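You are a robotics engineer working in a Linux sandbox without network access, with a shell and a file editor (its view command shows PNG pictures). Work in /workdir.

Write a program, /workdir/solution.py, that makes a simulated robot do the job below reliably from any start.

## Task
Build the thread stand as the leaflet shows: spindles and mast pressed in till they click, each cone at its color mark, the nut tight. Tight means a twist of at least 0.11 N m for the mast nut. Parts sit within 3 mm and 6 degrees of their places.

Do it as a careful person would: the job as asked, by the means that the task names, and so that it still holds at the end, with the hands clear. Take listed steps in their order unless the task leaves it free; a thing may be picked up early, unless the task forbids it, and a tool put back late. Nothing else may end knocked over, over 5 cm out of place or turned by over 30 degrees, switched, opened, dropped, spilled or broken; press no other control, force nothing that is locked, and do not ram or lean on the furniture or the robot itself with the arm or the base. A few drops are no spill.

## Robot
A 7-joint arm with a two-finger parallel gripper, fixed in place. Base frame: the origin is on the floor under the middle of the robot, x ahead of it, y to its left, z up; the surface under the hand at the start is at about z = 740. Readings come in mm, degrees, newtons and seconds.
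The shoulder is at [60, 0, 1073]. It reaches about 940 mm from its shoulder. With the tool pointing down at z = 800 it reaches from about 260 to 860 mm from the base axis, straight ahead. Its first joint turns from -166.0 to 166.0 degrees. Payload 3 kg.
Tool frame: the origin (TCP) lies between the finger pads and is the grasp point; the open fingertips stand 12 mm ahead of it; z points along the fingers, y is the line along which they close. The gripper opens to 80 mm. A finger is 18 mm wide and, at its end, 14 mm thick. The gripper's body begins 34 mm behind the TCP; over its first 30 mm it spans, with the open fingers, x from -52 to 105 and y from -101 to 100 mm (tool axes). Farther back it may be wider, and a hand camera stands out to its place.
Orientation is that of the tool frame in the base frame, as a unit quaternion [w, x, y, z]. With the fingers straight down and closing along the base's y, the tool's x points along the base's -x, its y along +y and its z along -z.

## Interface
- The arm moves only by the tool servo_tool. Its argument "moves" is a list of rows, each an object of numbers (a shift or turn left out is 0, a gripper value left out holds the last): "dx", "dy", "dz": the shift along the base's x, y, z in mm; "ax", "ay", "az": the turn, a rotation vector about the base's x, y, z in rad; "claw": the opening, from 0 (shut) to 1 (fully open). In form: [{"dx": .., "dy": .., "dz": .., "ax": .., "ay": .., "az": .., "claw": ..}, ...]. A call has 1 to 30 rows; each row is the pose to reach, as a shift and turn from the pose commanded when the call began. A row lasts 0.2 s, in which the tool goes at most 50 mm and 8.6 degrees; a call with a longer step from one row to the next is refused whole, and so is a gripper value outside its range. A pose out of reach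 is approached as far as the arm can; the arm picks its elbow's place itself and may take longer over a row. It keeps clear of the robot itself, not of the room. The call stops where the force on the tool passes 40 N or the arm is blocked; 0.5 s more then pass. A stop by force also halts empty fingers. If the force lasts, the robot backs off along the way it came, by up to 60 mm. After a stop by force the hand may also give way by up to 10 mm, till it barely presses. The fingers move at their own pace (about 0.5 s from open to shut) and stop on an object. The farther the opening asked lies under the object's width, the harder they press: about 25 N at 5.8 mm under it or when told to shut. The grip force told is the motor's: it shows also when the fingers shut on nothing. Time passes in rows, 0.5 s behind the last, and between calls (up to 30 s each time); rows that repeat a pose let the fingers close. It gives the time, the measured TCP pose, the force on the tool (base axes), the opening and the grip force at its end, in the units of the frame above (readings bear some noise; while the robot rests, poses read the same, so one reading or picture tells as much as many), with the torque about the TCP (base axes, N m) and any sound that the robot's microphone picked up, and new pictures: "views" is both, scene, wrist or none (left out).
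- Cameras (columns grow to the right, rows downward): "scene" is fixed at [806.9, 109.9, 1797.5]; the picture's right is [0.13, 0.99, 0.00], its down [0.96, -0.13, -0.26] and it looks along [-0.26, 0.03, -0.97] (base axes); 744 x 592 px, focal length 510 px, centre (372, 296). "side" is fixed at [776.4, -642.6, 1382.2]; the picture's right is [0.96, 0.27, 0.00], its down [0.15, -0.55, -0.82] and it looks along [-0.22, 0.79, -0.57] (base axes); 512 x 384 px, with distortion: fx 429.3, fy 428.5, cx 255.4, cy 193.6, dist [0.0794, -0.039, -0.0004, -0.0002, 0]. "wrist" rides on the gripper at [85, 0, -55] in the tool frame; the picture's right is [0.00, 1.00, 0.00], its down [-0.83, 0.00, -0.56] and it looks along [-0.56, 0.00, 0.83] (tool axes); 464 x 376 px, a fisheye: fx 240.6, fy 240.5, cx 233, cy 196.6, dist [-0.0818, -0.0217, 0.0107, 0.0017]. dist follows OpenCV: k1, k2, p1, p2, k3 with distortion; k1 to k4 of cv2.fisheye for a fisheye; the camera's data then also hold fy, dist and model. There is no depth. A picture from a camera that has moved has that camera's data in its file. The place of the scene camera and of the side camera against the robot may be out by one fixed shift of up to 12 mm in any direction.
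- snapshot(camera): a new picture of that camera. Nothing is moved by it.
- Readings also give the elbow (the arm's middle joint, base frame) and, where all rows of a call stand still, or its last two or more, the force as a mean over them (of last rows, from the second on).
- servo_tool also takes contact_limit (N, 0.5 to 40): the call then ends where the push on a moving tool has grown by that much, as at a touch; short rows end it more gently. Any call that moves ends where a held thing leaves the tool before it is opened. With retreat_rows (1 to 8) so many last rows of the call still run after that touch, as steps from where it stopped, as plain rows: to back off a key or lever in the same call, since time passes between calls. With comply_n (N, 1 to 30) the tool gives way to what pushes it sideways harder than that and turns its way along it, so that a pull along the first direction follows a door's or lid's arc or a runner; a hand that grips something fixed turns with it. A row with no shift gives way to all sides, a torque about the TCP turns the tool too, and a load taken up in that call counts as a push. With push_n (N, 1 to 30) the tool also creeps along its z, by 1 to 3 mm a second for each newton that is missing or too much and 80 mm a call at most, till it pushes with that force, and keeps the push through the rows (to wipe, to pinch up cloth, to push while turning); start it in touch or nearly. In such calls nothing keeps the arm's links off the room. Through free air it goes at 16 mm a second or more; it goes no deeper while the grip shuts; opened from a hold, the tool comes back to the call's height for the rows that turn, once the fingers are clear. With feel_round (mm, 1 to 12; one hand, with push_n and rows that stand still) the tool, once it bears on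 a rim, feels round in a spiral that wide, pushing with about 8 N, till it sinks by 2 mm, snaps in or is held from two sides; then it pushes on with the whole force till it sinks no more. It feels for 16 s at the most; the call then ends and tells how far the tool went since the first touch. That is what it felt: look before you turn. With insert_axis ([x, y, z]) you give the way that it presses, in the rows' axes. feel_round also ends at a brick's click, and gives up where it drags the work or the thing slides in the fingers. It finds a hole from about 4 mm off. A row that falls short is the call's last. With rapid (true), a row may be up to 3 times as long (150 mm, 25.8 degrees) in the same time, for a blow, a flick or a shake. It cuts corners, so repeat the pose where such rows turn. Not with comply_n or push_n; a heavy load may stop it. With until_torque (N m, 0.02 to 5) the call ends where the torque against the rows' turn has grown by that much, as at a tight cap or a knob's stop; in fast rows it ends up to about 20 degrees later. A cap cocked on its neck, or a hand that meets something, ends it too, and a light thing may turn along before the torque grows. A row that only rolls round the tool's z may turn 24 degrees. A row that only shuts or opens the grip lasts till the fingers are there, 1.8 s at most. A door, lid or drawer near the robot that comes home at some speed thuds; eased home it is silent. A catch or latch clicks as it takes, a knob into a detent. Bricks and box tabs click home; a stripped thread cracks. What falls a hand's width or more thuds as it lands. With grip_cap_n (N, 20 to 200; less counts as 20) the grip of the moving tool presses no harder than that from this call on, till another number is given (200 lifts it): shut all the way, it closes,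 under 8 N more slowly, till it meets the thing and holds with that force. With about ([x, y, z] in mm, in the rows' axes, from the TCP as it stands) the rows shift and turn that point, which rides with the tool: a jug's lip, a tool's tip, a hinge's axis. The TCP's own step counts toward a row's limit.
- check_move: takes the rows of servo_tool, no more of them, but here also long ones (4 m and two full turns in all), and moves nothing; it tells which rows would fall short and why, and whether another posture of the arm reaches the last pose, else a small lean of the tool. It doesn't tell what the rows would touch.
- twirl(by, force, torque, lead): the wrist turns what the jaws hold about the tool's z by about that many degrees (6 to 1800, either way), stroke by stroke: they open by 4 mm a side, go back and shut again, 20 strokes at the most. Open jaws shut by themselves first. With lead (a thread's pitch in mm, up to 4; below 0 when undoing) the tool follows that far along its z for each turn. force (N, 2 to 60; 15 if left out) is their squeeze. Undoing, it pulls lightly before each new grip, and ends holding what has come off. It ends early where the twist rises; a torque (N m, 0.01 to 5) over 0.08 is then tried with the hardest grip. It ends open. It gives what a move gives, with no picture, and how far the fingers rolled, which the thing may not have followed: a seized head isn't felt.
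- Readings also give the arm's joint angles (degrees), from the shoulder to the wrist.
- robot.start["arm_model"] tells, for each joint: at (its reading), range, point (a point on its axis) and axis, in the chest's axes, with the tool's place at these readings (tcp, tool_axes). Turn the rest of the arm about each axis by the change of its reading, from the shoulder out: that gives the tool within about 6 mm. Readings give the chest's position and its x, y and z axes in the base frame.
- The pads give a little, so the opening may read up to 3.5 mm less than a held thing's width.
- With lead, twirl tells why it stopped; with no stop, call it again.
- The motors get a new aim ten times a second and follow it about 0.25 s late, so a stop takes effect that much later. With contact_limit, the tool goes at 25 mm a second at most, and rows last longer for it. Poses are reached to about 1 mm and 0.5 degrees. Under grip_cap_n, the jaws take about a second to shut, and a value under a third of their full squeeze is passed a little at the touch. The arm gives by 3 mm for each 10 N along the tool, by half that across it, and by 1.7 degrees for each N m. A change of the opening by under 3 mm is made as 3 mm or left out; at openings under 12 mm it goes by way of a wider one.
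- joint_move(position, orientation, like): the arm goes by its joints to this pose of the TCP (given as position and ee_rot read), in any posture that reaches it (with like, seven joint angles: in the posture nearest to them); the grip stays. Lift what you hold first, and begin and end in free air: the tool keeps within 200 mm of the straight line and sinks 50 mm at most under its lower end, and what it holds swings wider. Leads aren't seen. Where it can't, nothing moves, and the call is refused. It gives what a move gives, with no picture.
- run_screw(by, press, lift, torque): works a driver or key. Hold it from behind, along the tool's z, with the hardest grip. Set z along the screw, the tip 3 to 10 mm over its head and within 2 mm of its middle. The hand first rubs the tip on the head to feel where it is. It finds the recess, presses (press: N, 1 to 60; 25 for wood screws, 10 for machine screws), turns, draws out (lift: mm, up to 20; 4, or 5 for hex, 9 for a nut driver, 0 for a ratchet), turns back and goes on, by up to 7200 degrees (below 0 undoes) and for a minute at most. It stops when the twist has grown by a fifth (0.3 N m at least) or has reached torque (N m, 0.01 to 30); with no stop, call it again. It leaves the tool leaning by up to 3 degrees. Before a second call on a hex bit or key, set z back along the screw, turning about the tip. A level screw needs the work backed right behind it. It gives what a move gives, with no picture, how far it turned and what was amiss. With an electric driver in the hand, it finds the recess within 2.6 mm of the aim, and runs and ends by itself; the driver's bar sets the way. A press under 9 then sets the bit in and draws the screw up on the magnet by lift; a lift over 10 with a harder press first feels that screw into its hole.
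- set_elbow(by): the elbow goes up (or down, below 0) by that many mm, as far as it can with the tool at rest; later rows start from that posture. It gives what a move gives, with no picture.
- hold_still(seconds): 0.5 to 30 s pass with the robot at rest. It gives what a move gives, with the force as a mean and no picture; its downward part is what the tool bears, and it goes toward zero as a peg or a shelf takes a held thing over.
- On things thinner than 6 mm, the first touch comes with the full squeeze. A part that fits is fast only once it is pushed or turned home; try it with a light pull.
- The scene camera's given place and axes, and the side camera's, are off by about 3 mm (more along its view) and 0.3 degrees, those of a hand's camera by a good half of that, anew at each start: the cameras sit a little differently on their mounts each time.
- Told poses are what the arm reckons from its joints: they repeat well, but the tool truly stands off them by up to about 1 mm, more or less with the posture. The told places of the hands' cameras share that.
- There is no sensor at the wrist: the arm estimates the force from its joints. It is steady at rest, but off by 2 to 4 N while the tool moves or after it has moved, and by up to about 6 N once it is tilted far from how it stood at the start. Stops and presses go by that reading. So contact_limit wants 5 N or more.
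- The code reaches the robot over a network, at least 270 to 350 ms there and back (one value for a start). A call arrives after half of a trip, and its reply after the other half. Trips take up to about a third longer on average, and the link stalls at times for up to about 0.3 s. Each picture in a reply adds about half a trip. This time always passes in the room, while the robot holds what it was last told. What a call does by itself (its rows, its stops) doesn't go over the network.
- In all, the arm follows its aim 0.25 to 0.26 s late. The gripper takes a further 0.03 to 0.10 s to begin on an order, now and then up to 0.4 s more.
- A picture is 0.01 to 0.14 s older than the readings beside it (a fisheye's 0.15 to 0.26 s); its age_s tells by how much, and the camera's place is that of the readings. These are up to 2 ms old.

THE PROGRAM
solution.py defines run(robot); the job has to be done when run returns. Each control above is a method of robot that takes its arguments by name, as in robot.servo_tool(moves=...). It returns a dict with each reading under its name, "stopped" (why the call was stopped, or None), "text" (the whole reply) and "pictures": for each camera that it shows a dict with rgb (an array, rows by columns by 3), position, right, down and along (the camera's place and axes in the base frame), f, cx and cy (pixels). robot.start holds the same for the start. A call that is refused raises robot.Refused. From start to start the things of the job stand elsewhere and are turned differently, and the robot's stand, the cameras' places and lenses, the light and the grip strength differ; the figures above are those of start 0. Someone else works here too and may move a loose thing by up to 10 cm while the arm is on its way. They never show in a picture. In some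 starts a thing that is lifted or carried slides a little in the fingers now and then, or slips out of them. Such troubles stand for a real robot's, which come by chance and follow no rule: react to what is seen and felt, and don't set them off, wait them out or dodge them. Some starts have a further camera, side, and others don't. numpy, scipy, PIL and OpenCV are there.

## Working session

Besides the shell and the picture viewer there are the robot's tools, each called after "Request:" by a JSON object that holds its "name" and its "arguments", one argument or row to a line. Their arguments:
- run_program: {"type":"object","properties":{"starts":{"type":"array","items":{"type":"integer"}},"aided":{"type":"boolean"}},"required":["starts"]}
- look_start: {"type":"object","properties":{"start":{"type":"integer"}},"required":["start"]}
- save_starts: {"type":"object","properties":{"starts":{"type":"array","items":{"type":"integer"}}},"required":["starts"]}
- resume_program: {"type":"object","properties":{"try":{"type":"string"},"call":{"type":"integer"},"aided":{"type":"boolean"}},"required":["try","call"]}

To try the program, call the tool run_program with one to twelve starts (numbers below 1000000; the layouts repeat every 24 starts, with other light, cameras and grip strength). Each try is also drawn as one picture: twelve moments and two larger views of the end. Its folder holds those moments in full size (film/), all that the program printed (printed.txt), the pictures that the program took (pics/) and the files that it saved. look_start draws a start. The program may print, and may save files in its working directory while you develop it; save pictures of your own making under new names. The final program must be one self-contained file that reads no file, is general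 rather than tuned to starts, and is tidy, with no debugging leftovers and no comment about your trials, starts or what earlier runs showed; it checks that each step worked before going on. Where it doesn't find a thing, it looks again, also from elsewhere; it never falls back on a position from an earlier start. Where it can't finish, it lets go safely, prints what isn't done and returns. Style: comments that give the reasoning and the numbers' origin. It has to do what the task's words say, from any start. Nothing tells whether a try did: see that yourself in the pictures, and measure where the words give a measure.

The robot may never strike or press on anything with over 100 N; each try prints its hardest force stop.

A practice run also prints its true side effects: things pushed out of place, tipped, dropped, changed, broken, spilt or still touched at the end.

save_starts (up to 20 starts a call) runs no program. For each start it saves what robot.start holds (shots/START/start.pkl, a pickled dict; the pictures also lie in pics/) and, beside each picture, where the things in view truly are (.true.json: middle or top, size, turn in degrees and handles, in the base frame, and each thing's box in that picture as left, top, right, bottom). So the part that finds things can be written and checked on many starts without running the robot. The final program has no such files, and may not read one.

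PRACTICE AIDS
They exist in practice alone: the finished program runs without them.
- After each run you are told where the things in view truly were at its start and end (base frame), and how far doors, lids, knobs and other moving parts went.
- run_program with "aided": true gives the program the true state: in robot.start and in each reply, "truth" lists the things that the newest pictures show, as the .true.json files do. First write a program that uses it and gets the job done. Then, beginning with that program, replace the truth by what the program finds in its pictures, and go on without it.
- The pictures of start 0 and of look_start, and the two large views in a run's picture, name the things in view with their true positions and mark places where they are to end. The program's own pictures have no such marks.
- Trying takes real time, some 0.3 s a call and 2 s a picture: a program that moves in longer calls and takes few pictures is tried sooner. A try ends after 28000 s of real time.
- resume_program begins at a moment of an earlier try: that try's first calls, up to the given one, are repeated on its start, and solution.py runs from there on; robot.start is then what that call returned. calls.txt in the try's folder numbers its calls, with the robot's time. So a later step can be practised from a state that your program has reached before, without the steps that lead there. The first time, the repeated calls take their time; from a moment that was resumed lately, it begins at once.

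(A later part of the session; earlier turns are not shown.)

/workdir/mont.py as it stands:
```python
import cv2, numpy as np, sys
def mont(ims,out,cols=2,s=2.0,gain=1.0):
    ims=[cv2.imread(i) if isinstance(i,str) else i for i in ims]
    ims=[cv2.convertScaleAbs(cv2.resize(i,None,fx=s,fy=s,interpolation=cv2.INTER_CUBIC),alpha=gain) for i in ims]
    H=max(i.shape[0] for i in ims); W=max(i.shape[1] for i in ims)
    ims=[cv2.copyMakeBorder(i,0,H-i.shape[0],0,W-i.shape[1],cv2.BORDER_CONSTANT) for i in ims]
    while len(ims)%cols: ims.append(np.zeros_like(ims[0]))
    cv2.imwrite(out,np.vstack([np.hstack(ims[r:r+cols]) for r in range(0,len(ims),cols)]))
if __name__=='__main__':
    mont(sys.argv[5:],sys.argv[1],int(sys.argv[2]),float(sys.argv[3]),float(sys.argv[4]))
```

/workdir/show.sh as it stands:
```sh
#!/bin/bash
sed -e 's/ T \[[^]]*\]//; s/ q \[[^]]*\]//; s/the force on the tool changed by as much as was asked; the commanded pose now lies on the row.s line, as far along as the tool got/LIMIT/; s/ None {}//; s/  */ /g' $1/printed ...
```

Request:
{"name": "resume_program", "arguments": {
  "try": "006_start24",
  "call": 66,
  "aided": true
}}

```text
start 24: the program ran to its end; ended at 315 s after 34 calls; force stops 0; side effects: none; picture: runs/007_start24/film.png
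truly, at the start (base frame, mm): foam pad middle [370.0, 483.0, 753.0], turned -49.0 degrees; cone holder middle [379.0, 215.0, 768.0], turned 179.0 degrees; yellow thread cone middle [806.0, -137.0, 802.0], turned -66.0 degrees; foam pad middle [467.0, 351.0, 753.0], turned 126.0 degrees; cone holder middle [283.0, 195.0, 754.0], turned -44.0 degrees; green thread cone middle [800.0, 72.0, 802.0], turned -45.0 degrees; foam pad middle [272.0, 445.0, 753.0], turned -148.0 degrees; cone holder middle [439.0, 132.0, 768.0], turned 9.0 degrees; red thread cone middle [726.0, -2.0, 802.0], turned -45.0 degrees; foam pad middle [339.0, 378.0, 753.0], turned -155.0 degrees; cone holder middle [613.0, 12.0, 768.0], turned -10.0 degrees; blue thread cone middle [923.0, 51.0, 802.0], turned 125.0 degrees; thread guide bar middle [673.0, 277.0, 765.0], turned -45.0 degrees; spindle middle [394.0, 542.0, 794.0], turned -45.0 degrees; spindle middle [422.0, 514.0, 794.0], turned -45.0 degrees; spindle middle [450.0, 486.0, 794.0], turned -45.0 degrees
truly, at the end (base frame, mm): foam pad middle [370.0, 483.0, 753.0], turned -49.0 degrees; cone holder middle [379.0, 215.0, 768.0], turned 179.0 degrees; yellow thread cone middle [553.0, 71.0, 802.0], turned -66.0 degrees; foam pad middle [467.0, 351.0, 753.0], turned 126.0 degrees; cone holder middle [283.0, 195.0, 754.0], turned -44.0 degrees; green thread cone middle [800.0, 72.0, 802.0], turned -45.0 degrees; foam pad middle [272.0, 445.0, 753.0], turned -148.0 degrees; cone holder middle [439.0, 132.0, 768.0], turned 9.0 degrees; red thread cone middle [726.0, -2.0, 802.0], turned -45.0 degrees; foam pad middle [339.0, 378.0, 753.0], turned -155.0 degrees; cone holder middle [613.0, 12.0, 768.0], turned -10.0 degrees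; blue thread cone middle [924.0, 51.0, 802.0], turned 125.0 degrees; thread guide bar middle [616.0, 220.0, 975.0], turned -45.0 degrees; spindle middle [394.0, 542.0, 794.0], turned -45.0 degrees; spindle middle [422.0, 514.0, 794.0], turned -45.0 degrees; spindle middle [450.0, 486.0, 794.0], turned -45.0 degrees
2 -235.8  960. ] 42 {} | t 136.5 p [ 319.19 -236.17  959.7 ] F [-0.71  0.28 -0.8 ] T [-0.21, 0.1, -0.06] op 42.0 0.0 q [13.7, 32.8, -28.2, 93.0, 17.1, 58.9, -109.7] []
283 go [ 319.2 -235.8  790. ] None {} | t 138.5 p [ 319.47 -235.04  789.9 ] F [ 0.78 -1.2   1.6 ] T [0.23, -0.02, -0.12] op 42.0 0.1 q [10.1, 48.6, -22.7, 93.1, 24.5, 43.6, -113.7] []
285 go [ 319.2 -235.8  765. ] None {'contact_limit': 6} | t 140.3 p [ 319.54 -235.96  766.  ] F [-1.34  0.21  0.7 ] T [0.0, -0.05, 0.02] op 42.0 0.1 q [9.1, 51.2, -21.5, 92.1, 25.0, 41.8, -114.0] []
290 grip 0 {} | t 142.5 p [ 319.4  -235.82  765.6 ] F [-1.48  0.12  0.74] T [0.0, -0.06, 0.01] op 23.8 25.7 q [9.1, 51.2, -21.5, 92.2, 25.0, 41.7, -114.0] []
296 go [ 319.2 -235.8 1040. ] None {} | t 144.9 p [ 318.76 -235.61 1039.8 ] F [ 1.2  -0.64  0.4 ] T [0.23, 0.05, -0.04] op 23.8 26.4 q [15.1, 28.3, -30.7, 88.0, 14.9, 68.0, -108.3] []
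305 go [   0.15  -80.8  1040.  ] None {} | t 148.2 p [  -0.35  -80.82 1039.6 ] F [ 0.35 -0.49  0.2 ] T [0.01, 0.04, 0.0] op 23.8 26.2 q [48.4, 11.3, -28.4, 110.3, 6.3, 59.8, -27.8] []
309 go [   0.15  -80.8  1010.  ] None {} | t 149.7 p [   0.49  -81.11 1010.2 ] F [-0.02  0.54  0.93] T [0.08, 0.18, 0.05] op 23.8 25.5 q [47.7, 13.3, -27.7, 112.4, 7.5, 56.0, -28.7] []
318 go [  0.15 -80.8  990.  ] None {'contact_limit': 5} | t 152.0 p [  -0.    -80.89 1001.1 ] F [-0.07  0.35  1.9 ] T [0.05, 0.13, -0.06] op 23.8 25.5 q [47.4, 14.0, -27.4, 112.9, 8.1, 54.9, -29.2] ["stopped in row 5: the force on the tool changed by as much as was asked; the commanded pose now lies on the row's line, as far along as the tool got"]
   TRUE thread guide bar [  0.   -80.61 975.  ] 0 -45.0 [971.0, 979.0]
514 twirl | t 203.8 p [  -0.42  -80.04 1000.1 ] F [-0.47  0.11 -0.39] T [-0.12, 0.03, -0.06] op 37.8 0.0 q [50.7, 14.8, -30.9, 112.5, 9.3, 55.3, -29.7] ['fingers rolled: 720.0', 'strokes: 6']
643 twirl | t 254.8 p [  0.42 -81.46 997.8 ] F [ 0.18 -0.66 -0.1 ] T [0.13, -0.11, -0.02] op 37.8 0.1 q [50.6, 14.6, -30.9, 113.1, 9.6, 54.6, -29.7] ['fingers rolled: 720.0', 'strokes: 6']
801 twirl | t 312.8 p [  0.42 -81.03 995.3 ] F [-0.49  0.37 -0.09] T [-0.1, 0.11, -0.02] op 37.8 0.0 q [47.7, 14.7, -27.6, 112.9, 8.0, 54.6, -39.4] ['fingers rolled: 701.0', 'strokes: 7', 'stopped: the twist at the wrist rose to the torque asked for']
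804 go [   0.42  -81.03 1045.3 ] 50 {} | t 314.7 p [   0.64  -81.11 1045.3 ] F [-0.57 -0.14  0.  ] T [0.01, -0.07, 0.06] op 49.7 0.1 q [47.6, 11.2, -27.6, 109.5, 5.6, 61.0, -37.8] []
```

```bash
cd /workdir; d=$(ls -d runs/* | tail -1); echo $d; ./show.sh $d; grep twirl $d/printed.txt; cd $d; python3 ../../mont.py ../../v/a.png 4 1 1.0 cone_pre.png cone_held.png nut_pre.png nut_held.png nut_over.png nut_on.png nut_tw*.png nut_done.png
```

```text
runs/007_start24
228 start | t 109.5 p [ 324.84 -230.23 900.4 ] F [-0.42 0.28 0.3 ] op 44.8 0.0 []
231 go [ 300. -220. 960.] 70 {} | t 111.8 p [ 299.74 -219.42 960.2 ] F [ 0.42 0. -0.6 ] op 70.0 0.1 []
234 go [ 387. -199. 960.] | t 113.8 p [ 387.57 -199.33 959.4 ] F [-0.78 -0.78 0.1 ] op 70.0 0.0 []
236 go [ 369.8 -210.47 892.33] | t 115.2 p [ 370.17 -209.8 893. ] F [1.48 0.49 0.6 ] op 70.0 0.1 []
239 go [ 387. -199. 836.] | t 117.3 p [ 386.72 -199.47 835.6 ] F [0.42 0.14 1.3 ] op 70.0 0.0 []
246 grip 0 {} | t 119.4 p [ 386.43 -199.47 835.7 ] F [ 0.34 -0.06 1.37] op 42.0 25.8 []
 TRUE yellow thread cone [ 386.79 -198.7 802. ] 0 -66.0 [749.0, 855.0]
251 go [ 387. -199. 966.] | t 121.3 p [ 387. -198.91 965.3 ] F [ 2.05 0.78 -1.1 ] op 42.0 25.8 []
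 TRUE yellow thread cone [ 386.79 -198.7 932. ] 0 -66.0 [879.0, 985.0]
258 go [ 60. -230. 966.] | t 124.6 p [ 59.54 -229.95 966.6 ] F [ 2.97 0.14 -0.2 ] op 42.0 25.8 []
263 go [ 60. -230. 845.] | t 126.5 p [ 60.39 -230.38 845. ] F [ 1.7 -0.42 0.1 ] op 42.0 26.4 []
 TRUE yellow thread cone [ 60.81 -230.52 811. ] 0 -66.0 [758.0, 865.0]
269 go [ 60. -230. 826.] None {'contact_limit': 5} | t 128.2 p [ 60.6 -230.3 835.5] F [ 0.92 -0.49 1.7 ] op 42.0 25.7 ["stopped in row 4: LIMIT"]
 TRUE yellow thread cone [ 61.52 -229.81 802. ] 0 -66.0 [749.0, 855.0]
273 grip 60 {} | t 129.8 p [ 60.6 -230.3 835.5] F [ 0.76 -0.28 1.78] op 60.2 0.0 []
274 go [ 40.53 -243.69 901.21] | t 131.2 p [ 40.8 -243.6 901.1] F [ 1.13 -0.14 0.3 ] op 60.2 0.0 []
 TRUE yellow thread cone [ 60.81 -230.52 802. ] 0 -66.0 [749.0, 855.0]
277 go [ 60. -230. 960.] | t 133.9 p [ 59.68 -230.09 960.3 ] F [-0.42 0.57 -0.4 ] op 60.2 0.0 []
280 go [ 319.2 -235.8 960. ] 42 {} | t 136.5 p [ 319.19 -236.17 959.7 ] F [-0.71 0.28 -0.8 ] op 42.0 0.0 []
283 go [ 319.2 -235.8 790. ] | t 138.5 p [ 319.47 -235.04 789.9 ] F [ 0.78 -1.2 1.6 ] op 42.0 0.1 []
285 go [ 319.2 -235.8 765. ] None {'contact_limit': 6} | t 140.3 p [ 319.54 -235.96 766. ] F [-1.34 0.21 0.7 ] op 42.0 0.1 []
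290 grip 0 {} | t 142.5 p [ 319.4 -235.82 765.6 ] F [-1.48 0.12 0.74] op 23.8 25.7 []
296 go [ 319.2 -235.8 1040. ] | t 144.9 p [ 318.76 -235.61 1039.8 ] F [ 1.2 -0.64 0.4 ] op 23.8 26.4 []
305 go [ 0.15 -80.8 1040. ] | t 148.2 p [ -0.35 -80.82 1039.6 ] F [ 0.35 -0.49 0.2 ] op 23.8 26.2 []
309 go [ 0.15 -80.8 1010. ] | t 149.7 p [ 0.49 -81.11 1010.2 ] F [-0.02 0.54 0.93] op 23.8 25.5 []
318 go [ 0.15 -80.8 990. ] None {'contact_limit': 5} | t 152.0 p [ -0. -80.89 1001.1 ] F [-0.07 0.35 1.9 ] op 23.8 25.5 ["stopped in row 5: LIMIT"]
 TRUE thread guide bar [ 0. -80.61 975. ] 0 -45.0 [971.0, 979.0]
514 twirl | t 203.8 p [ -0.42 -80.04 1000.1 ] F [-0.47 0.11 -0.39] op 37.8 0.0 ['fingers rolled: 720.0', 'strokes: 6']
643 twirl | t 254.8 p [ 0.42 -81.46 997.8 ] F [ 0.18 -0.66 -0.1 ] op 37.8 0.1 ['fingers rolled: 720.0', 'strokes: 6']
801 twirl | t 312.8 p [ 0.42 -81.03 995.3 ] F [-0.49 0.37 -0.09] op 37.8 0.0 ['fingers rolled: 701.0', 'strokes: 7', 'stopped: the twist at the wrist rose to the torque asked for']
804 go [ 0.42 -81.03 1045.3 ] 50 {} | t 314.7 p [ 0.64 -81.11 1045.3 ] F [-0.57 -0.14 0. ] op 49.7 0.1 []
514 twirl | t 203.8 p [  -0.42  -80.04 1000.1 ] F [-0.47  0.11 -0.39] T [-0.12, 0.03, -0.06] op 37.8 0.0 q [50.7, 14.8, -30.9, 112.5, 9.3, 55.3, -29.7] ['fingers rolled: 720.0', 'strokes: 6']
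643 twirl | t 254.8 p [  0.42 -81.46 997.8 ] F [ 0.18 -0.66 -0.1 ] T [0.13, -0.11, -0.02] op 37.8 0.1 q [50.6, 14.6, -30.9, 113.1, 9.6, 54.6, -29.7] ['fingers rolled: 720.0', 'strokes: 6']
801 twirl | t 312.8 p [  0.42 -81.03 995.3 ] F [-0.49  0.37 -0.09] T [-0.1, 0.11, -0.02] op 37.8 0.0 q [47.7, 14.7, -27.6, 112.9, 8.0, 54.6, -39.4] ['fingers rolled: 701.0', 'strokes: 7', 'stopped: the twist at the wrist rose to the torque asked for']
```

View /workdir/v/a.png

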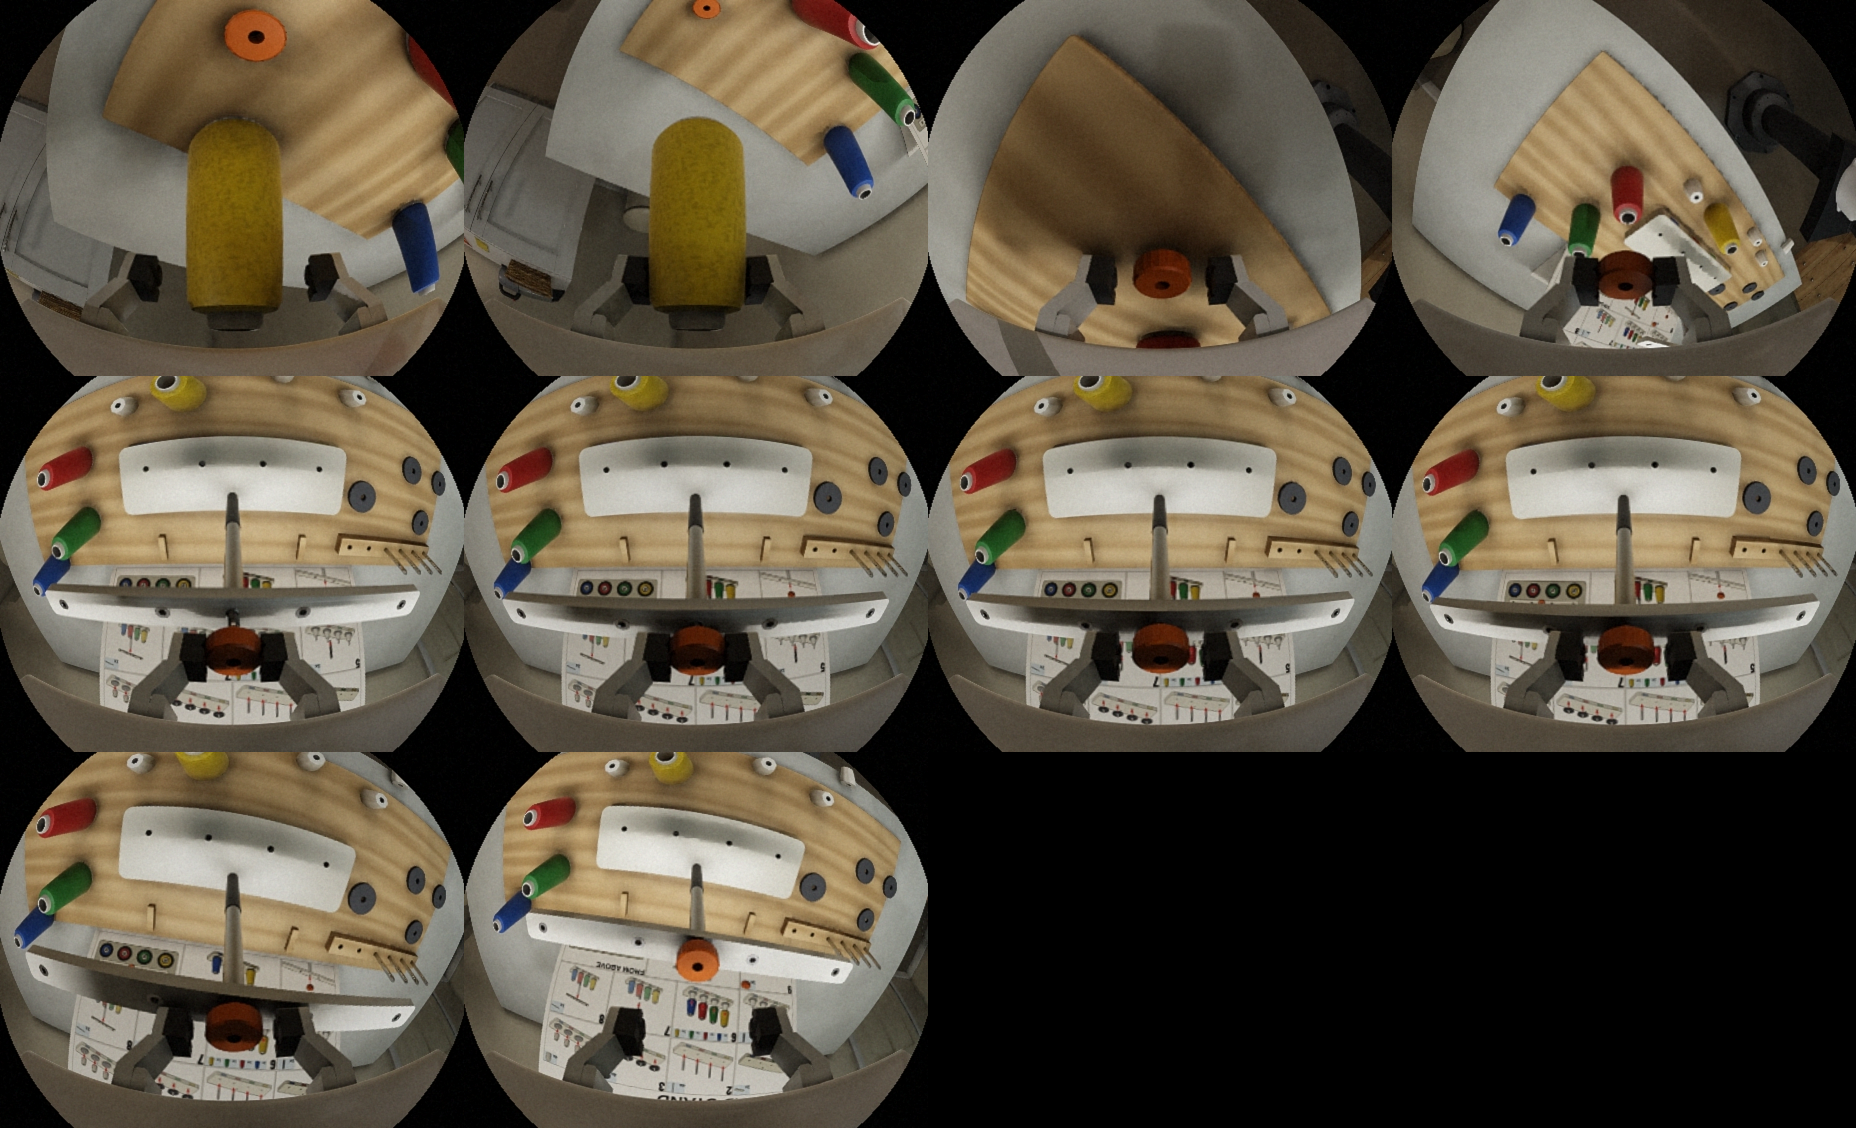

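```bash
cd /workdir && ls && cat lib0.py && cat cam.py && cat meas.py && cat mont.py && cat lay.py && cat show.sh
```

```text
cal0.npy
cam.py
lay.py
lib0.py
meas.py
mont.py
pics
runs
shots
show.sh
solution.py
start0
t.py
v
import numpy as np, cv2, pickle, time
from scipy.spatial.transform import Rotation as Rot
np.set_printoptions(precision=2,suppress=True)
def quatR(q): return Rot.from_quat([q[1],q[2],q[3],q[0]]).as_matrix()
def down(head, tilt=0.0, roll=0.0):
    h=np.radians(head); f=np.array([np.cos(h),np.sin(h),0]); z=np.array([0,0,-1.]); x=-f; y=np.cross(z,x)
    R=np.c_[x,y,z]
    return Rot.from_rotvec(np.radians(roll)*f).as_matrix()@Rot.from_rotvec(-np.radians(tilt)*y).as_matrix()@R
T0=time.time()
class Arm:
    def __init__(s,robot,o=(673,277),yaw=-45):
        s.r=robot; s.seen={}; s.o=np.r_[o,0.]; s.K=Rot.from_euler('z',yaw,degrees=True).as_matrix(); s.take(robot.start,'start')
    def take(s,r,what):
        s.last=r
        if 'position' in r:
            s.p=s.K.T@(np.array(r['position'])-s.o); s.R=s.K.T@quatR(r['ee_rot'])
        extra=[l for l in r['text'].split('\n') if l.split(':')[0] not in ('time','position','ee_rot','force','torque','opening','finger_force','elbow','chest position','chest axes','joint angles','mean force',"joints allow a turn about the tool's z of")]
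        print(f'{time.time()-T0:.0f}',what,'| t',r.get('time'),'p',s.p,'F',s.K.T@np.array(r.get('mean force',r.get('force',[0,0,0]))),'T',r.get('torque'),'op',r.get('opening'),r.get('finger_force'),'q',r.get('joint angles'),extra)
        return r
    def go(s,p=None,R=None,claw=None,step=40,hold=0,**kw):
        p=s.p if p is None else np.array(p,float); R=s.R if R is None else R
        d=p-s.p; rv=Rot.from_matrix(R@s.R.T).as_rotvec()
        n=max(1,int(np.ceil(max(np.linalg.norm(d)/step,np.linalg.norm(rv)/np.radians(8)))))
        if n+hold>30:
            s.go(s.p+d/2,Rot.from_rotvec(rv/2).as_matrix()@s.R,claw,step); return s.go(p,R,claw,step,hold,**kw)
        rows=[]
        for i in list(range(1,n+1))+[n]*hold:
            t=i/n; row=dict(zip(('dx','dy','dz','ax','ay','az'),map(float,np.r_[s.K@d*t,s.K@rv*t])))
            if claw is not None: row['claw']=claw/80
            rows.append(row)
        return s.take(s.r.servo_tool(moves=rows,**kw),f'go {p} {claw} {kw}')
    def fine(s,p,R=None,**kw):
        R=s.R if R is None else R
        s.go(p,R,hold=1,**kw)
        for i in range(3):
            if np.linalg.norm(s.p-p)<0.25: break
            s.go(p,R,hold=1)
    def grip(s,w,**kw): return s.take(s.r.servo_tool(moves=[{'claw':w/80}]*3,**kw),f'grip {w} {kw}')
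    def still(s,n=3,**kw): return s.take(s.r.servo_tool(moves=[{'dx':0.}]*n,**kw),f'still {kw}')
    def snap(s,name,cam='wrist'):
        r=s.r.snapshot(camera=cam); pic=dict(r['pictures'][cam])
        pic['position']=s.K.T@(pic['position']-s.o)
        for k in ('right','down','along'): pic[k]=s.K.T@pic[k]
        pickle.dump((pic,dict(p=s.p,R=s.R,truth=r.get('truth'),opening=s.last.get('opening'))),open(name+'.pkl','wb'))
        cv2.imwrite(name+'.png',pic['rgb'][...,::-1]); return pic
    def truth(s,name):
        for t in s.last.get('truth',[]):
            if name in t['name'] and s.seen.get(tuple(t['centre']))!=t['yaw']: s.seen[tuple(t['centre'])]=t['yaw']; print('   TRUE',t['name'],s.K.T@(np.array(t['centre'])-s.o),t['tilt'],t['yaw'],t['foot_top_z'])
import numpy as np, cv2, pickle, json
class Cam:
    def __init__(s,pic):
        s.rgb=pic.get('rgb'); s.o=np.array(pic['position'],float)
        M=np.array([pic['right'],pic['down'],pic['along']],float); U,_,V=np.linalg.svd(M); s.M=U@V
        s.f=np.array([pic['f'],pic.get('fy',pic['f'])]); s.c=np.array([pic['cx'],pic['cy']],float)
        s.model=pic.get('model'); s.k=np.array(pic.get('dist',[0]*5),float)
    def proj(s,P):
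        Q=(np.asarray(P,float)-s.o)@s.M.T
        if s.model=='fisheye':
            r=np.hypot(Q[...,0],Q[...,1])+1e-9; t=np.arctan2(r,Q[...,2]); k=s.k; t2=t*t
            d=t*(1+t2*(k[0]+t2*(k[1]+t2*(k[2]+t2*k[3])))); xy=Q[...,:2]*(d/r)[...,None]
        else:
            xy=Q[...,:2]/Q[...,2:]
            if s.model:
                k=s.k; r2=(xy**2).sum(-1); x,y=xy[...,0],xy[...,1]; g=1+r2*(k[0]+r2*(k[1]+r2*k[4]))
                xy=np.stack([x*g+2*k[2]*x*y+k[3]*(r2+2*x*x),y*g+k[2]*(r2+2*y*y)+2*k[3]*x*y],-1)
        return xy*s.f+s.c
    def ray(s,uv):
        xy=(np.asarray(uv,float)-s.c)/s.f
        if s.model=='fisheye':
            d=np.linalg.norm(xy,axis=-1)+1e-12; t=d.copy(); k=s.k
            for _ in range(20):
                t2=t*t; t=d/(1+t2*(k[0]+t2*(k[1]+t2*(k[2]+t2*k[3]))))
            Q=np.concatenate([xy*(np.sin(t)/d)[...,None],np.cos(t)[...,None]],-1)
        else:
            if s.model:
                x0=xy.copy();k=s.k
                for _ in range(10):
                    r2=(xy**2).sum(-1,keepdims=True); xy=x0/(1+r2*(k[0]+r2*(k[1]+r2*k[4])))
            Q=np.concatenate([xy,np.ones(xy.shape[:-1]+(1,))],-1); Q/=np.linalg.norm(Q,axis=-1,keepdims=True)
        return Q@s.M
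    def atz(s,uv,z):
        d=s.ray(uv); return s.o+d*((z-s.o[2])/d[...,2])[...,None]
    def plane(s,o,ex,ey,w,h,res):
        u,v=np.meshgrid(np.arange(w)*res,np.arange(h)*res)
        uv=s.proj(np.asarray(o)+u[...,None]*ex+v[...,None]*ey).astype(np.float32)
        return cv2.remap(s.rgb,uv[...,0],uv[...,1],cv2.INTER_CUBIC)
def load(p):
    if p.endswith('.pkl'): return Cam(pickle.load(open(p,'rb'))[0])
    d=json.load(open(p[:-4]+'.json')); d['rgb']=cv2.imread(p)[...,::-1].copy(); return Cam(d)
def tri(obs):
    A=np.zeros((3,3));b=np.zeros(3)
    for c,uv in obs:
        d=c.ray(uv); P=np.eye(3)-np.outer(d,d); A+=P; b+=P@c.o
    X=np.linalg.solve(A,b); return X,[np.linalg.norm(c.proj(X)-uv).round(2) for c,uv in obs]
from cam import *
from mont import mont
import copy
from scipy.spatial.transform import Rotation as Rot
np.set_printoptions(precision=2,suppress=True)
def adj(c,x):
    c=copy.copy(c); c.o=c.o+x[:3]@c.M; c.M=Rot.from_rotvec(np.radians(x[3:6])).as_matrix()@c.M; return c
x0=np.array([0.78,5.3-6.65*.56,-6.76+6.65*.83,.14,-.3,.1])
ex,ey,ez=np.eye(3)
def grid(c,o,a,b,w,h,res,g=1.5):
    im=c.plane(np.array(o,float),a,b,int(w/res),int(h/res),res)[...,::-1].copy(); im=cv2.convertScaleAbs(im,alpha=g)
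    for t in range(0,w,10): cv2.line(im,(int(t/res),0),(int(t/res),12 if t%50 else 25),(0,255,255)); 
    for t in range(0,h,10): cv2.line(im,(0,int(t/res)),(12 if t%50 else 25,int(t/res)),(0,255,255)); 
    for t in range(0,w,10):
        for u in range(0,h,10): im[int(u/res):int(u/res)+2,int(t/res):int(t/res)+2]=(0,255,0) if (t%50 or u%50) else (0,0,255)
    return im
import cv2, numpy as np, sys
def mont(ims,out,cols=2,s=2.0,gain=1.0):
    ims=[cv2.imread(i) if isinstance(i,str) else i for i in ims]
    ims=[cv2.convertScaleAbs(cv2.resize(i,None,fx=s,fy=s,interpolation=cv2.INTER_CUBIC),alpha=gain) for i in ims]
    H=max(i.shape[0] for i in ims); W=max(i.shape[1] for i in ims)
    ims=[cv2.copyMakeBorder(i,0,H-i.shape[0],0,W-i.shape[1],cv2.BORDER_CONSTANT) for i in ims]
    while len(ims)%cols: ims.append(np.zeros_like(ims[0]))
    cv2.imwrite(out,np.vstack([np.hstack(ims[r:r+cols]) for r in range(0,len(ims),cols)]))
if __name__=='__main__':
    mont(sys.argv[5:],sys.argv[1],int(sys.argv[2]),float(sys.argv[3]),float(sys.argv[4]))
import pickle, json, glob, numpy as np,sys
def things(s):
    th={}
    for f in glob.glob(f'shots/{s}/pics/*.true.json'):
        for t in json.load(open(f))['things']:
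            th[(t['name'],tuple(t['centre']))]=t
    return list(th.values())
if __name__=='__main__':
  for s in range(0,40):
    th=things(s)
    bar=[t for t in th if t['name']=='thread guide bar']
    if not bar: print(s,'no bar',[t['name'] for t in th]); continue
    bar=bar[0]; a=np.radians(bar['yaw']); R=np.array([[np.cos(a),-np.sin(a)],[np.sin(a),np.cos(a)]]); o=np.array(bar['centre'][:2])
    sh=R.T@(np.array([60,0])-o)
    print(s,'bar',bar['centre'],bar['yaw'],'shoulder in bar frame',sh.round(), len(th), 'maxreach', max(int(np.hypot(t['centre'][0]-60,t['centre'][1])) for t in th), 'minreach', min(int(np.hypot(t['centre'][0]-60,t['centre'][1])) for t in th))
    if s>=24 and s>26: continue
    for nm in ('holder','pad','thread cone','spindle'):
        print('    ',nm,[(*(R.T@(np.array(t['centre'][:2])-o)).round().astype(int).tolist(),)+((f"T{t['tilt']}",int(t['centre'][2])) if t['tilt'] else ()) for t in sorted(th,key=lambda t:t['name']) if nm in t['name']])
#!/bin/bash
sed -e 's/ T \[[^]]*\]//; s/ q \[[^]]*\]//; s/the force on the tool changed by as much as was asked; the commanded pose now lies on the row.s line, as far along as the tool got/LIMIT/; s/ None {}//; s/  */ /g' $1/printed.txt | cut -c1-300
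```

```bash
cd /workdir && cat solution.py | tail -120; ls runs runs/*; ls v | head -100
```

```text
import numpy as np, cv2, pickle, time
from scipy.spatial.transform import Rotation as Rot
np.set_printoptions(precision=2,suppress=True)
def quatR(q): return Rot.from_quat([q[1],q[2],q[3],q[0]]).as_matrix()
def down(head, tilt=0.0, roll=0.0):
    h=np.radians(head); f=np.array([np.cos(h),np.sin(h),0]); z=np.array([0,0,-1.]); x=-f; y=np.cross(z,x)
    R=np.c_[x,y,z]
    return Rot.from_rotvec(np.radians(roll)*f).as_matrix()@Rot.from_rotvec(-np.radians(tilt)*y).as_matrix()@R
T0=time.time()
class Arm:
    def __init__(s,robot,o=(673,277),yaw=-45):
        s.r=robot; s.seen={}; s.o=np.r_[o,0.]; s.K=Rot.from_euler('z',yaw,degrees=True).as_matrix(); s.take(robot.start,'start')
    def take(s,r,what):
        s.last=r
        if 'position' in r:
            s.p=s.K.T@(np.array(r['position'])-s.o); s.R=s.K.T@quatR(r['ee_rot'])
        extra=[l for l in r['text'].split('\n') if l.split(':')[0] not in ('time','position','ee_rot','force','torque','opening','finger_force','elbow','chest position','chest axes','joint angles','mean force',"joints allow a turn about the tool's z of")]
        print(f'{time.time()-T0:.0f}',what,'| t',r.get('time'),'p',s.p,'F',s.K.T@np.array(r.get('mean force',r.get('force',[0,0,0]))),'T',r.get('torque'),'op',r.get('opening'),r.get('finger_force'),'q',r.get('joint angles'),extra)
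        return r
    def go(s,p=None,R=None,claw=None,step=40,hold=0,**kw):
        p=s.p if p is None else np.array(p,float); R=s.R if R is None else R
        d=p-s.p; rv=Rot.from_matrix(R@s.R.T).as_rotvec()
        n=max(1,int(np.ceil(max(np.linalg.norm(d)/step,np.linalg.norm(rv)/np.radians(8)))))
        if n+hold>30:
            s.go(s.p+d/2,Rot.from_rotvec(rv/2).as_matrix()@s.R,claw,step); return s.go(p,R,claw,step,hold,**kw)
        rows=[]
        for i in list(range(1,n+1))+[n]*hold:
            t=i/n; row=dict(zip(('dx','dy','dz','ax','ay','az'),map(float,np.r_[s.K@d*t,s.K@rv*t])))
            if claw is not None: row['claw']=claw/80
            rows.append(row)
        return s.take(s.r.servo_tool(moves=rows,**kw),f'go {p} {claw} {kw}')
    def fine(s,p,R=None,**kw):
        R=s.R if R is None else R
        s.go(p,R,hold=1,**kw)
        for i in range(3):
            if np.linalg.norm(s.p-p)<0.25: break
            s.go(p,R,hold=1)
    def grip(s,w,**kw): return s.take(s.r.servo_tool(moves=[{'claw':w/80}]*3,**kw),f'grip {w} {kw}')
    def still(s,n=3,**kw): return s.take(s.r.servo_tool(moves=[{'dx':0.}]*n,**kw),f'still {kw}')
    def snap(s,name,cam='wrist'):
        r=s.r.snapshot(camera=cam); pic=dict(r['pictures'][cam])
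        pic['position']=s.K.T@(pic['position']-s.o)
        for k in ('right','down','along'): pic[k]=s.K.T@pic[k]
        pickle.dump((pic,dict(p=s.p,R=s.R,truth=r.get('truth'),opening=s.last.get('opening'))),open(name+'.pkl','wb'))
        cv2.imwrite(name+'.png',pic['rgb'][...,::-1]); return pic
    def truth(s,name):
        for t in s.last.get('truth',[]):
            if name in t['name'] and s.seen.get(tuple(t['centre']))!=t['yaw']: s.seen[tuple(t['centre'])]=t['yaw']; print('   TRUE',t['name'],s.K.T@(np.array(t['centre'])-s.o),t['tilt'],t['yaw'],t['foot_top_z'])
def run(robot):
    a=Arm(robot); r=robot.servo_tool(moves=[{'dx':0.}]) if 'position' not in robot.start else None
    if r: a.take(r,'x')
    mh=np.array([0.15,-80.8]); n=np.array([319.2,-235.8])
    # yellow cone out of the way first: tilted grasp test
    a.go((300,-220,960),down(0),claw=70,hold=1)
    a.go((387,-199,960),down(35,20),hold=1)
    zt=a.R[:,2]; g=np.array([387,-199,836.])
    a.go(g-60*zt,hold=1); a.go(g,step=15,hold=1); a.snap('cone_pre'); a.grip(0); a.truth('yellow')
    a.go(g+[0,0,130],hold=1); a.truth('yellow'); a.snap('cone_held')
    a.go((60,-230,966),hold=1); a.go((60,-230,845),hold=1); a.truth('yellow'); a.go((60,-230,826),step=4,contact_limit=5); a.truth('yellow')
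    a.grip(60); a.go(a.p-70*zt,hold=1); a.truth('yellow')
    a.go((60,-230,960),down(90),hold=1)
    a.go((*n,960),down(135),claw=42,hold=1); a.go((*n,790),hold=1); a.go((*n,765),step=6,contact_limit=6); a.snap('nut_pre'); a.grip(0)
    a.go((*n,1040),hold=1); a.snap('nut_held')
    a.go((*mh,1040),down(90),hold=1); a.go((*mh,1010),hold=2); a.snap('nut_over')
    a.go((*mh,990),step=3,contact_limit=5); a.truth('bar'); a.snap('nut_on')
    for i in range(6):
        r=a.take(robot.twirl(by=720,force=15,torque=0.15,lead=1.0),'twirl'); a.truth('bar'); a.snap(f'nut_tw{i}')
        if r['stopped']: break
    a.go(a.p+[0,0,50],claw=50,hold=1); a.truth('bar'); a.snap('nut_done')
runs:
003_start0
004_start0
005_start0
006_start0
006_start24
007_start24

runs/003_start0:
calls.txt
film
film.png
leaf0.pkl
leaf0.png
leaf1.pkl
leaf1.png
leaf10.pkl
leaf10.png
leaf11.pkl
leaf11.png
leaf2.pkl
leaf2.png
leaf3.pkl
leaf3.png
leaf4.pkl
leaf4.png
leaf5.pkl
leaf5.png
leaf6.pkl
leaf6.png
leaf7.pkl
leaf7.png
leaf8.pkl
leaf8.png
leaf9.pkl
leaf9.png
pics
printed.txt
rack0.pkl
rack0.png
rack1.pkl
rack1.png
rack2.pkl
rack2.png
solution.py
top0.pkl
top0.png
top1.pkl
top1.png
top2.pkl
top2.png

runs/004_start0:
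c0.pkl
c0.png
c1.pkl
c1.png
cal0.pkl
cal0.png
cal1.pkl
cal1.png
cal10.pkl
cal10.png
cal2.pkl
cal2.png
cal3.pkl
cal3.png
cal4.pkl
cal4.png
cal5.pkl
cal5.png
cal6.pkl
cal6.png
cal7.pkl
cal7.png
cal8.pkl
cal8.png
cal9.pkl
cal9.png
calls.txt
film
film.png
h0.pkl
h0.png
h1.pkl
h1.png
hand0.pkl
hand0.png
hand1.pkl
hand1.png
hand2.pkl
hand2.png
hand3.pkl
hand3.png
l0.pkl
l0.png
l1.pkl
l1.png
l2.pkl
l2.png
m0.pkl
m0.png
m1.pkl
m1.png
m2.pkl
m2.png
n0.pkl
n0.png
n1.pkl
n1.png
pics
printed.txt
s0.pkl
s0.png
s1.pkl
s1.png
solution.py

runs/005_start0:
calls.txt
film
film.png
h_done.pkl
h_done.png
h_held.pkl
h_held.png
h_over.pkl
h_over.png
pad_done.pkl
pad_done.png
pad_held.pkl
pad_held.png
pad_over.pkl
pad_over.png
pad_pre.pkl
pad_pre.png
pics
printed.txt
solution.py
sp_in0.pkl
sp_in0.png
sp_in1.pkl
sp_in1.png
sp_in2.pkl
sp_in2.png
sp_in3.pkl
sp_in3.png
sp_over0.pkl
sp_over0.png
sp_over1.pkl
sp_over1.png
sp_over2.pkl
sp_over2.png
sp_over3.pkl
sp_over3.png
sp_pre.pkl
sp_pre.png

runs/006_start0:
bar2_held.pkl
bar2_held.png
bar_done.pkl
bar_done.png
bar_held.pkl
bar_held.png
bar_on.pkl
bar_on.png
bar_over.pkl
bar_over.png
bar_park0.pkl
bar_park0.png
bar_park1.pkl
bar_park1.png
bar_pre.pkl
bar_pre.png
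calls.txt
film
film.png
lm_done.pkl
lm_done.png
lm_held.pkl
lm_held.png
lm_in.pkl
lm_in.png
lm_over.pkl
lm_over.png
nut0.pkl
nut0.png
pics
printed.txt
solution.py
stud0.pkl
stud0.png
stud1.pkl
stud1.png
um_done.pkl
um_done.png
um_held.pkl
um_held.png
um_in.pkl
um_in.png
um_over.pkl
um_over.png

runs/006_start24:
bar2_held.pkl
bar2_held.png
bar_done.pkl
bar_done.png
bar_held.pkl
bar_held.png
bar_on.pkl
bar_on.png
bar_over.pkl
bar_over.png
bar_park0.pkl
bar_park0.png
bar_park1.pkl
bar_park1.png
bar_pre.pkl
bar_pre.png
calls.txt
film
film.png
lm_done.pkl
lm_done.png
lm_held.pkl
lm_held.png
lm_in.pkl
lm_in.png
lm_over.pkl
lm_over.png
nut0.pkl
nut0.png
pics
printed.txt
solution.py
stud0.pkl
stud0.png
stud1.pkl
stud1.png
um_done.pkl
um_done.png
um_held.pkl
um_held.png
um_in.pkl
um_in.png
um_over.pkl
um_over.png

runs/007_start24:
calls.txt
cone_held.pkl
cone_held.png
cone_pre.pkl
cone_pre.png
film
film.png
nut_done.pkl
nut_done.png
nut_held.pkl
nut_held.png
nut_on.pkl
nut_on.png
nut_over.pkl
nut_over.png
nut_pre.pkl
nut_pre.png
nut_tw0.pkl
nut_tw0.png
nut_tw1.pkl
nut_tw1.png
nut_tw2.pkl
nut_tw2.png
pics
printed.txt
solution.py
a.png
b.png
c.png
m_scene0.png
m_scene1.png
```

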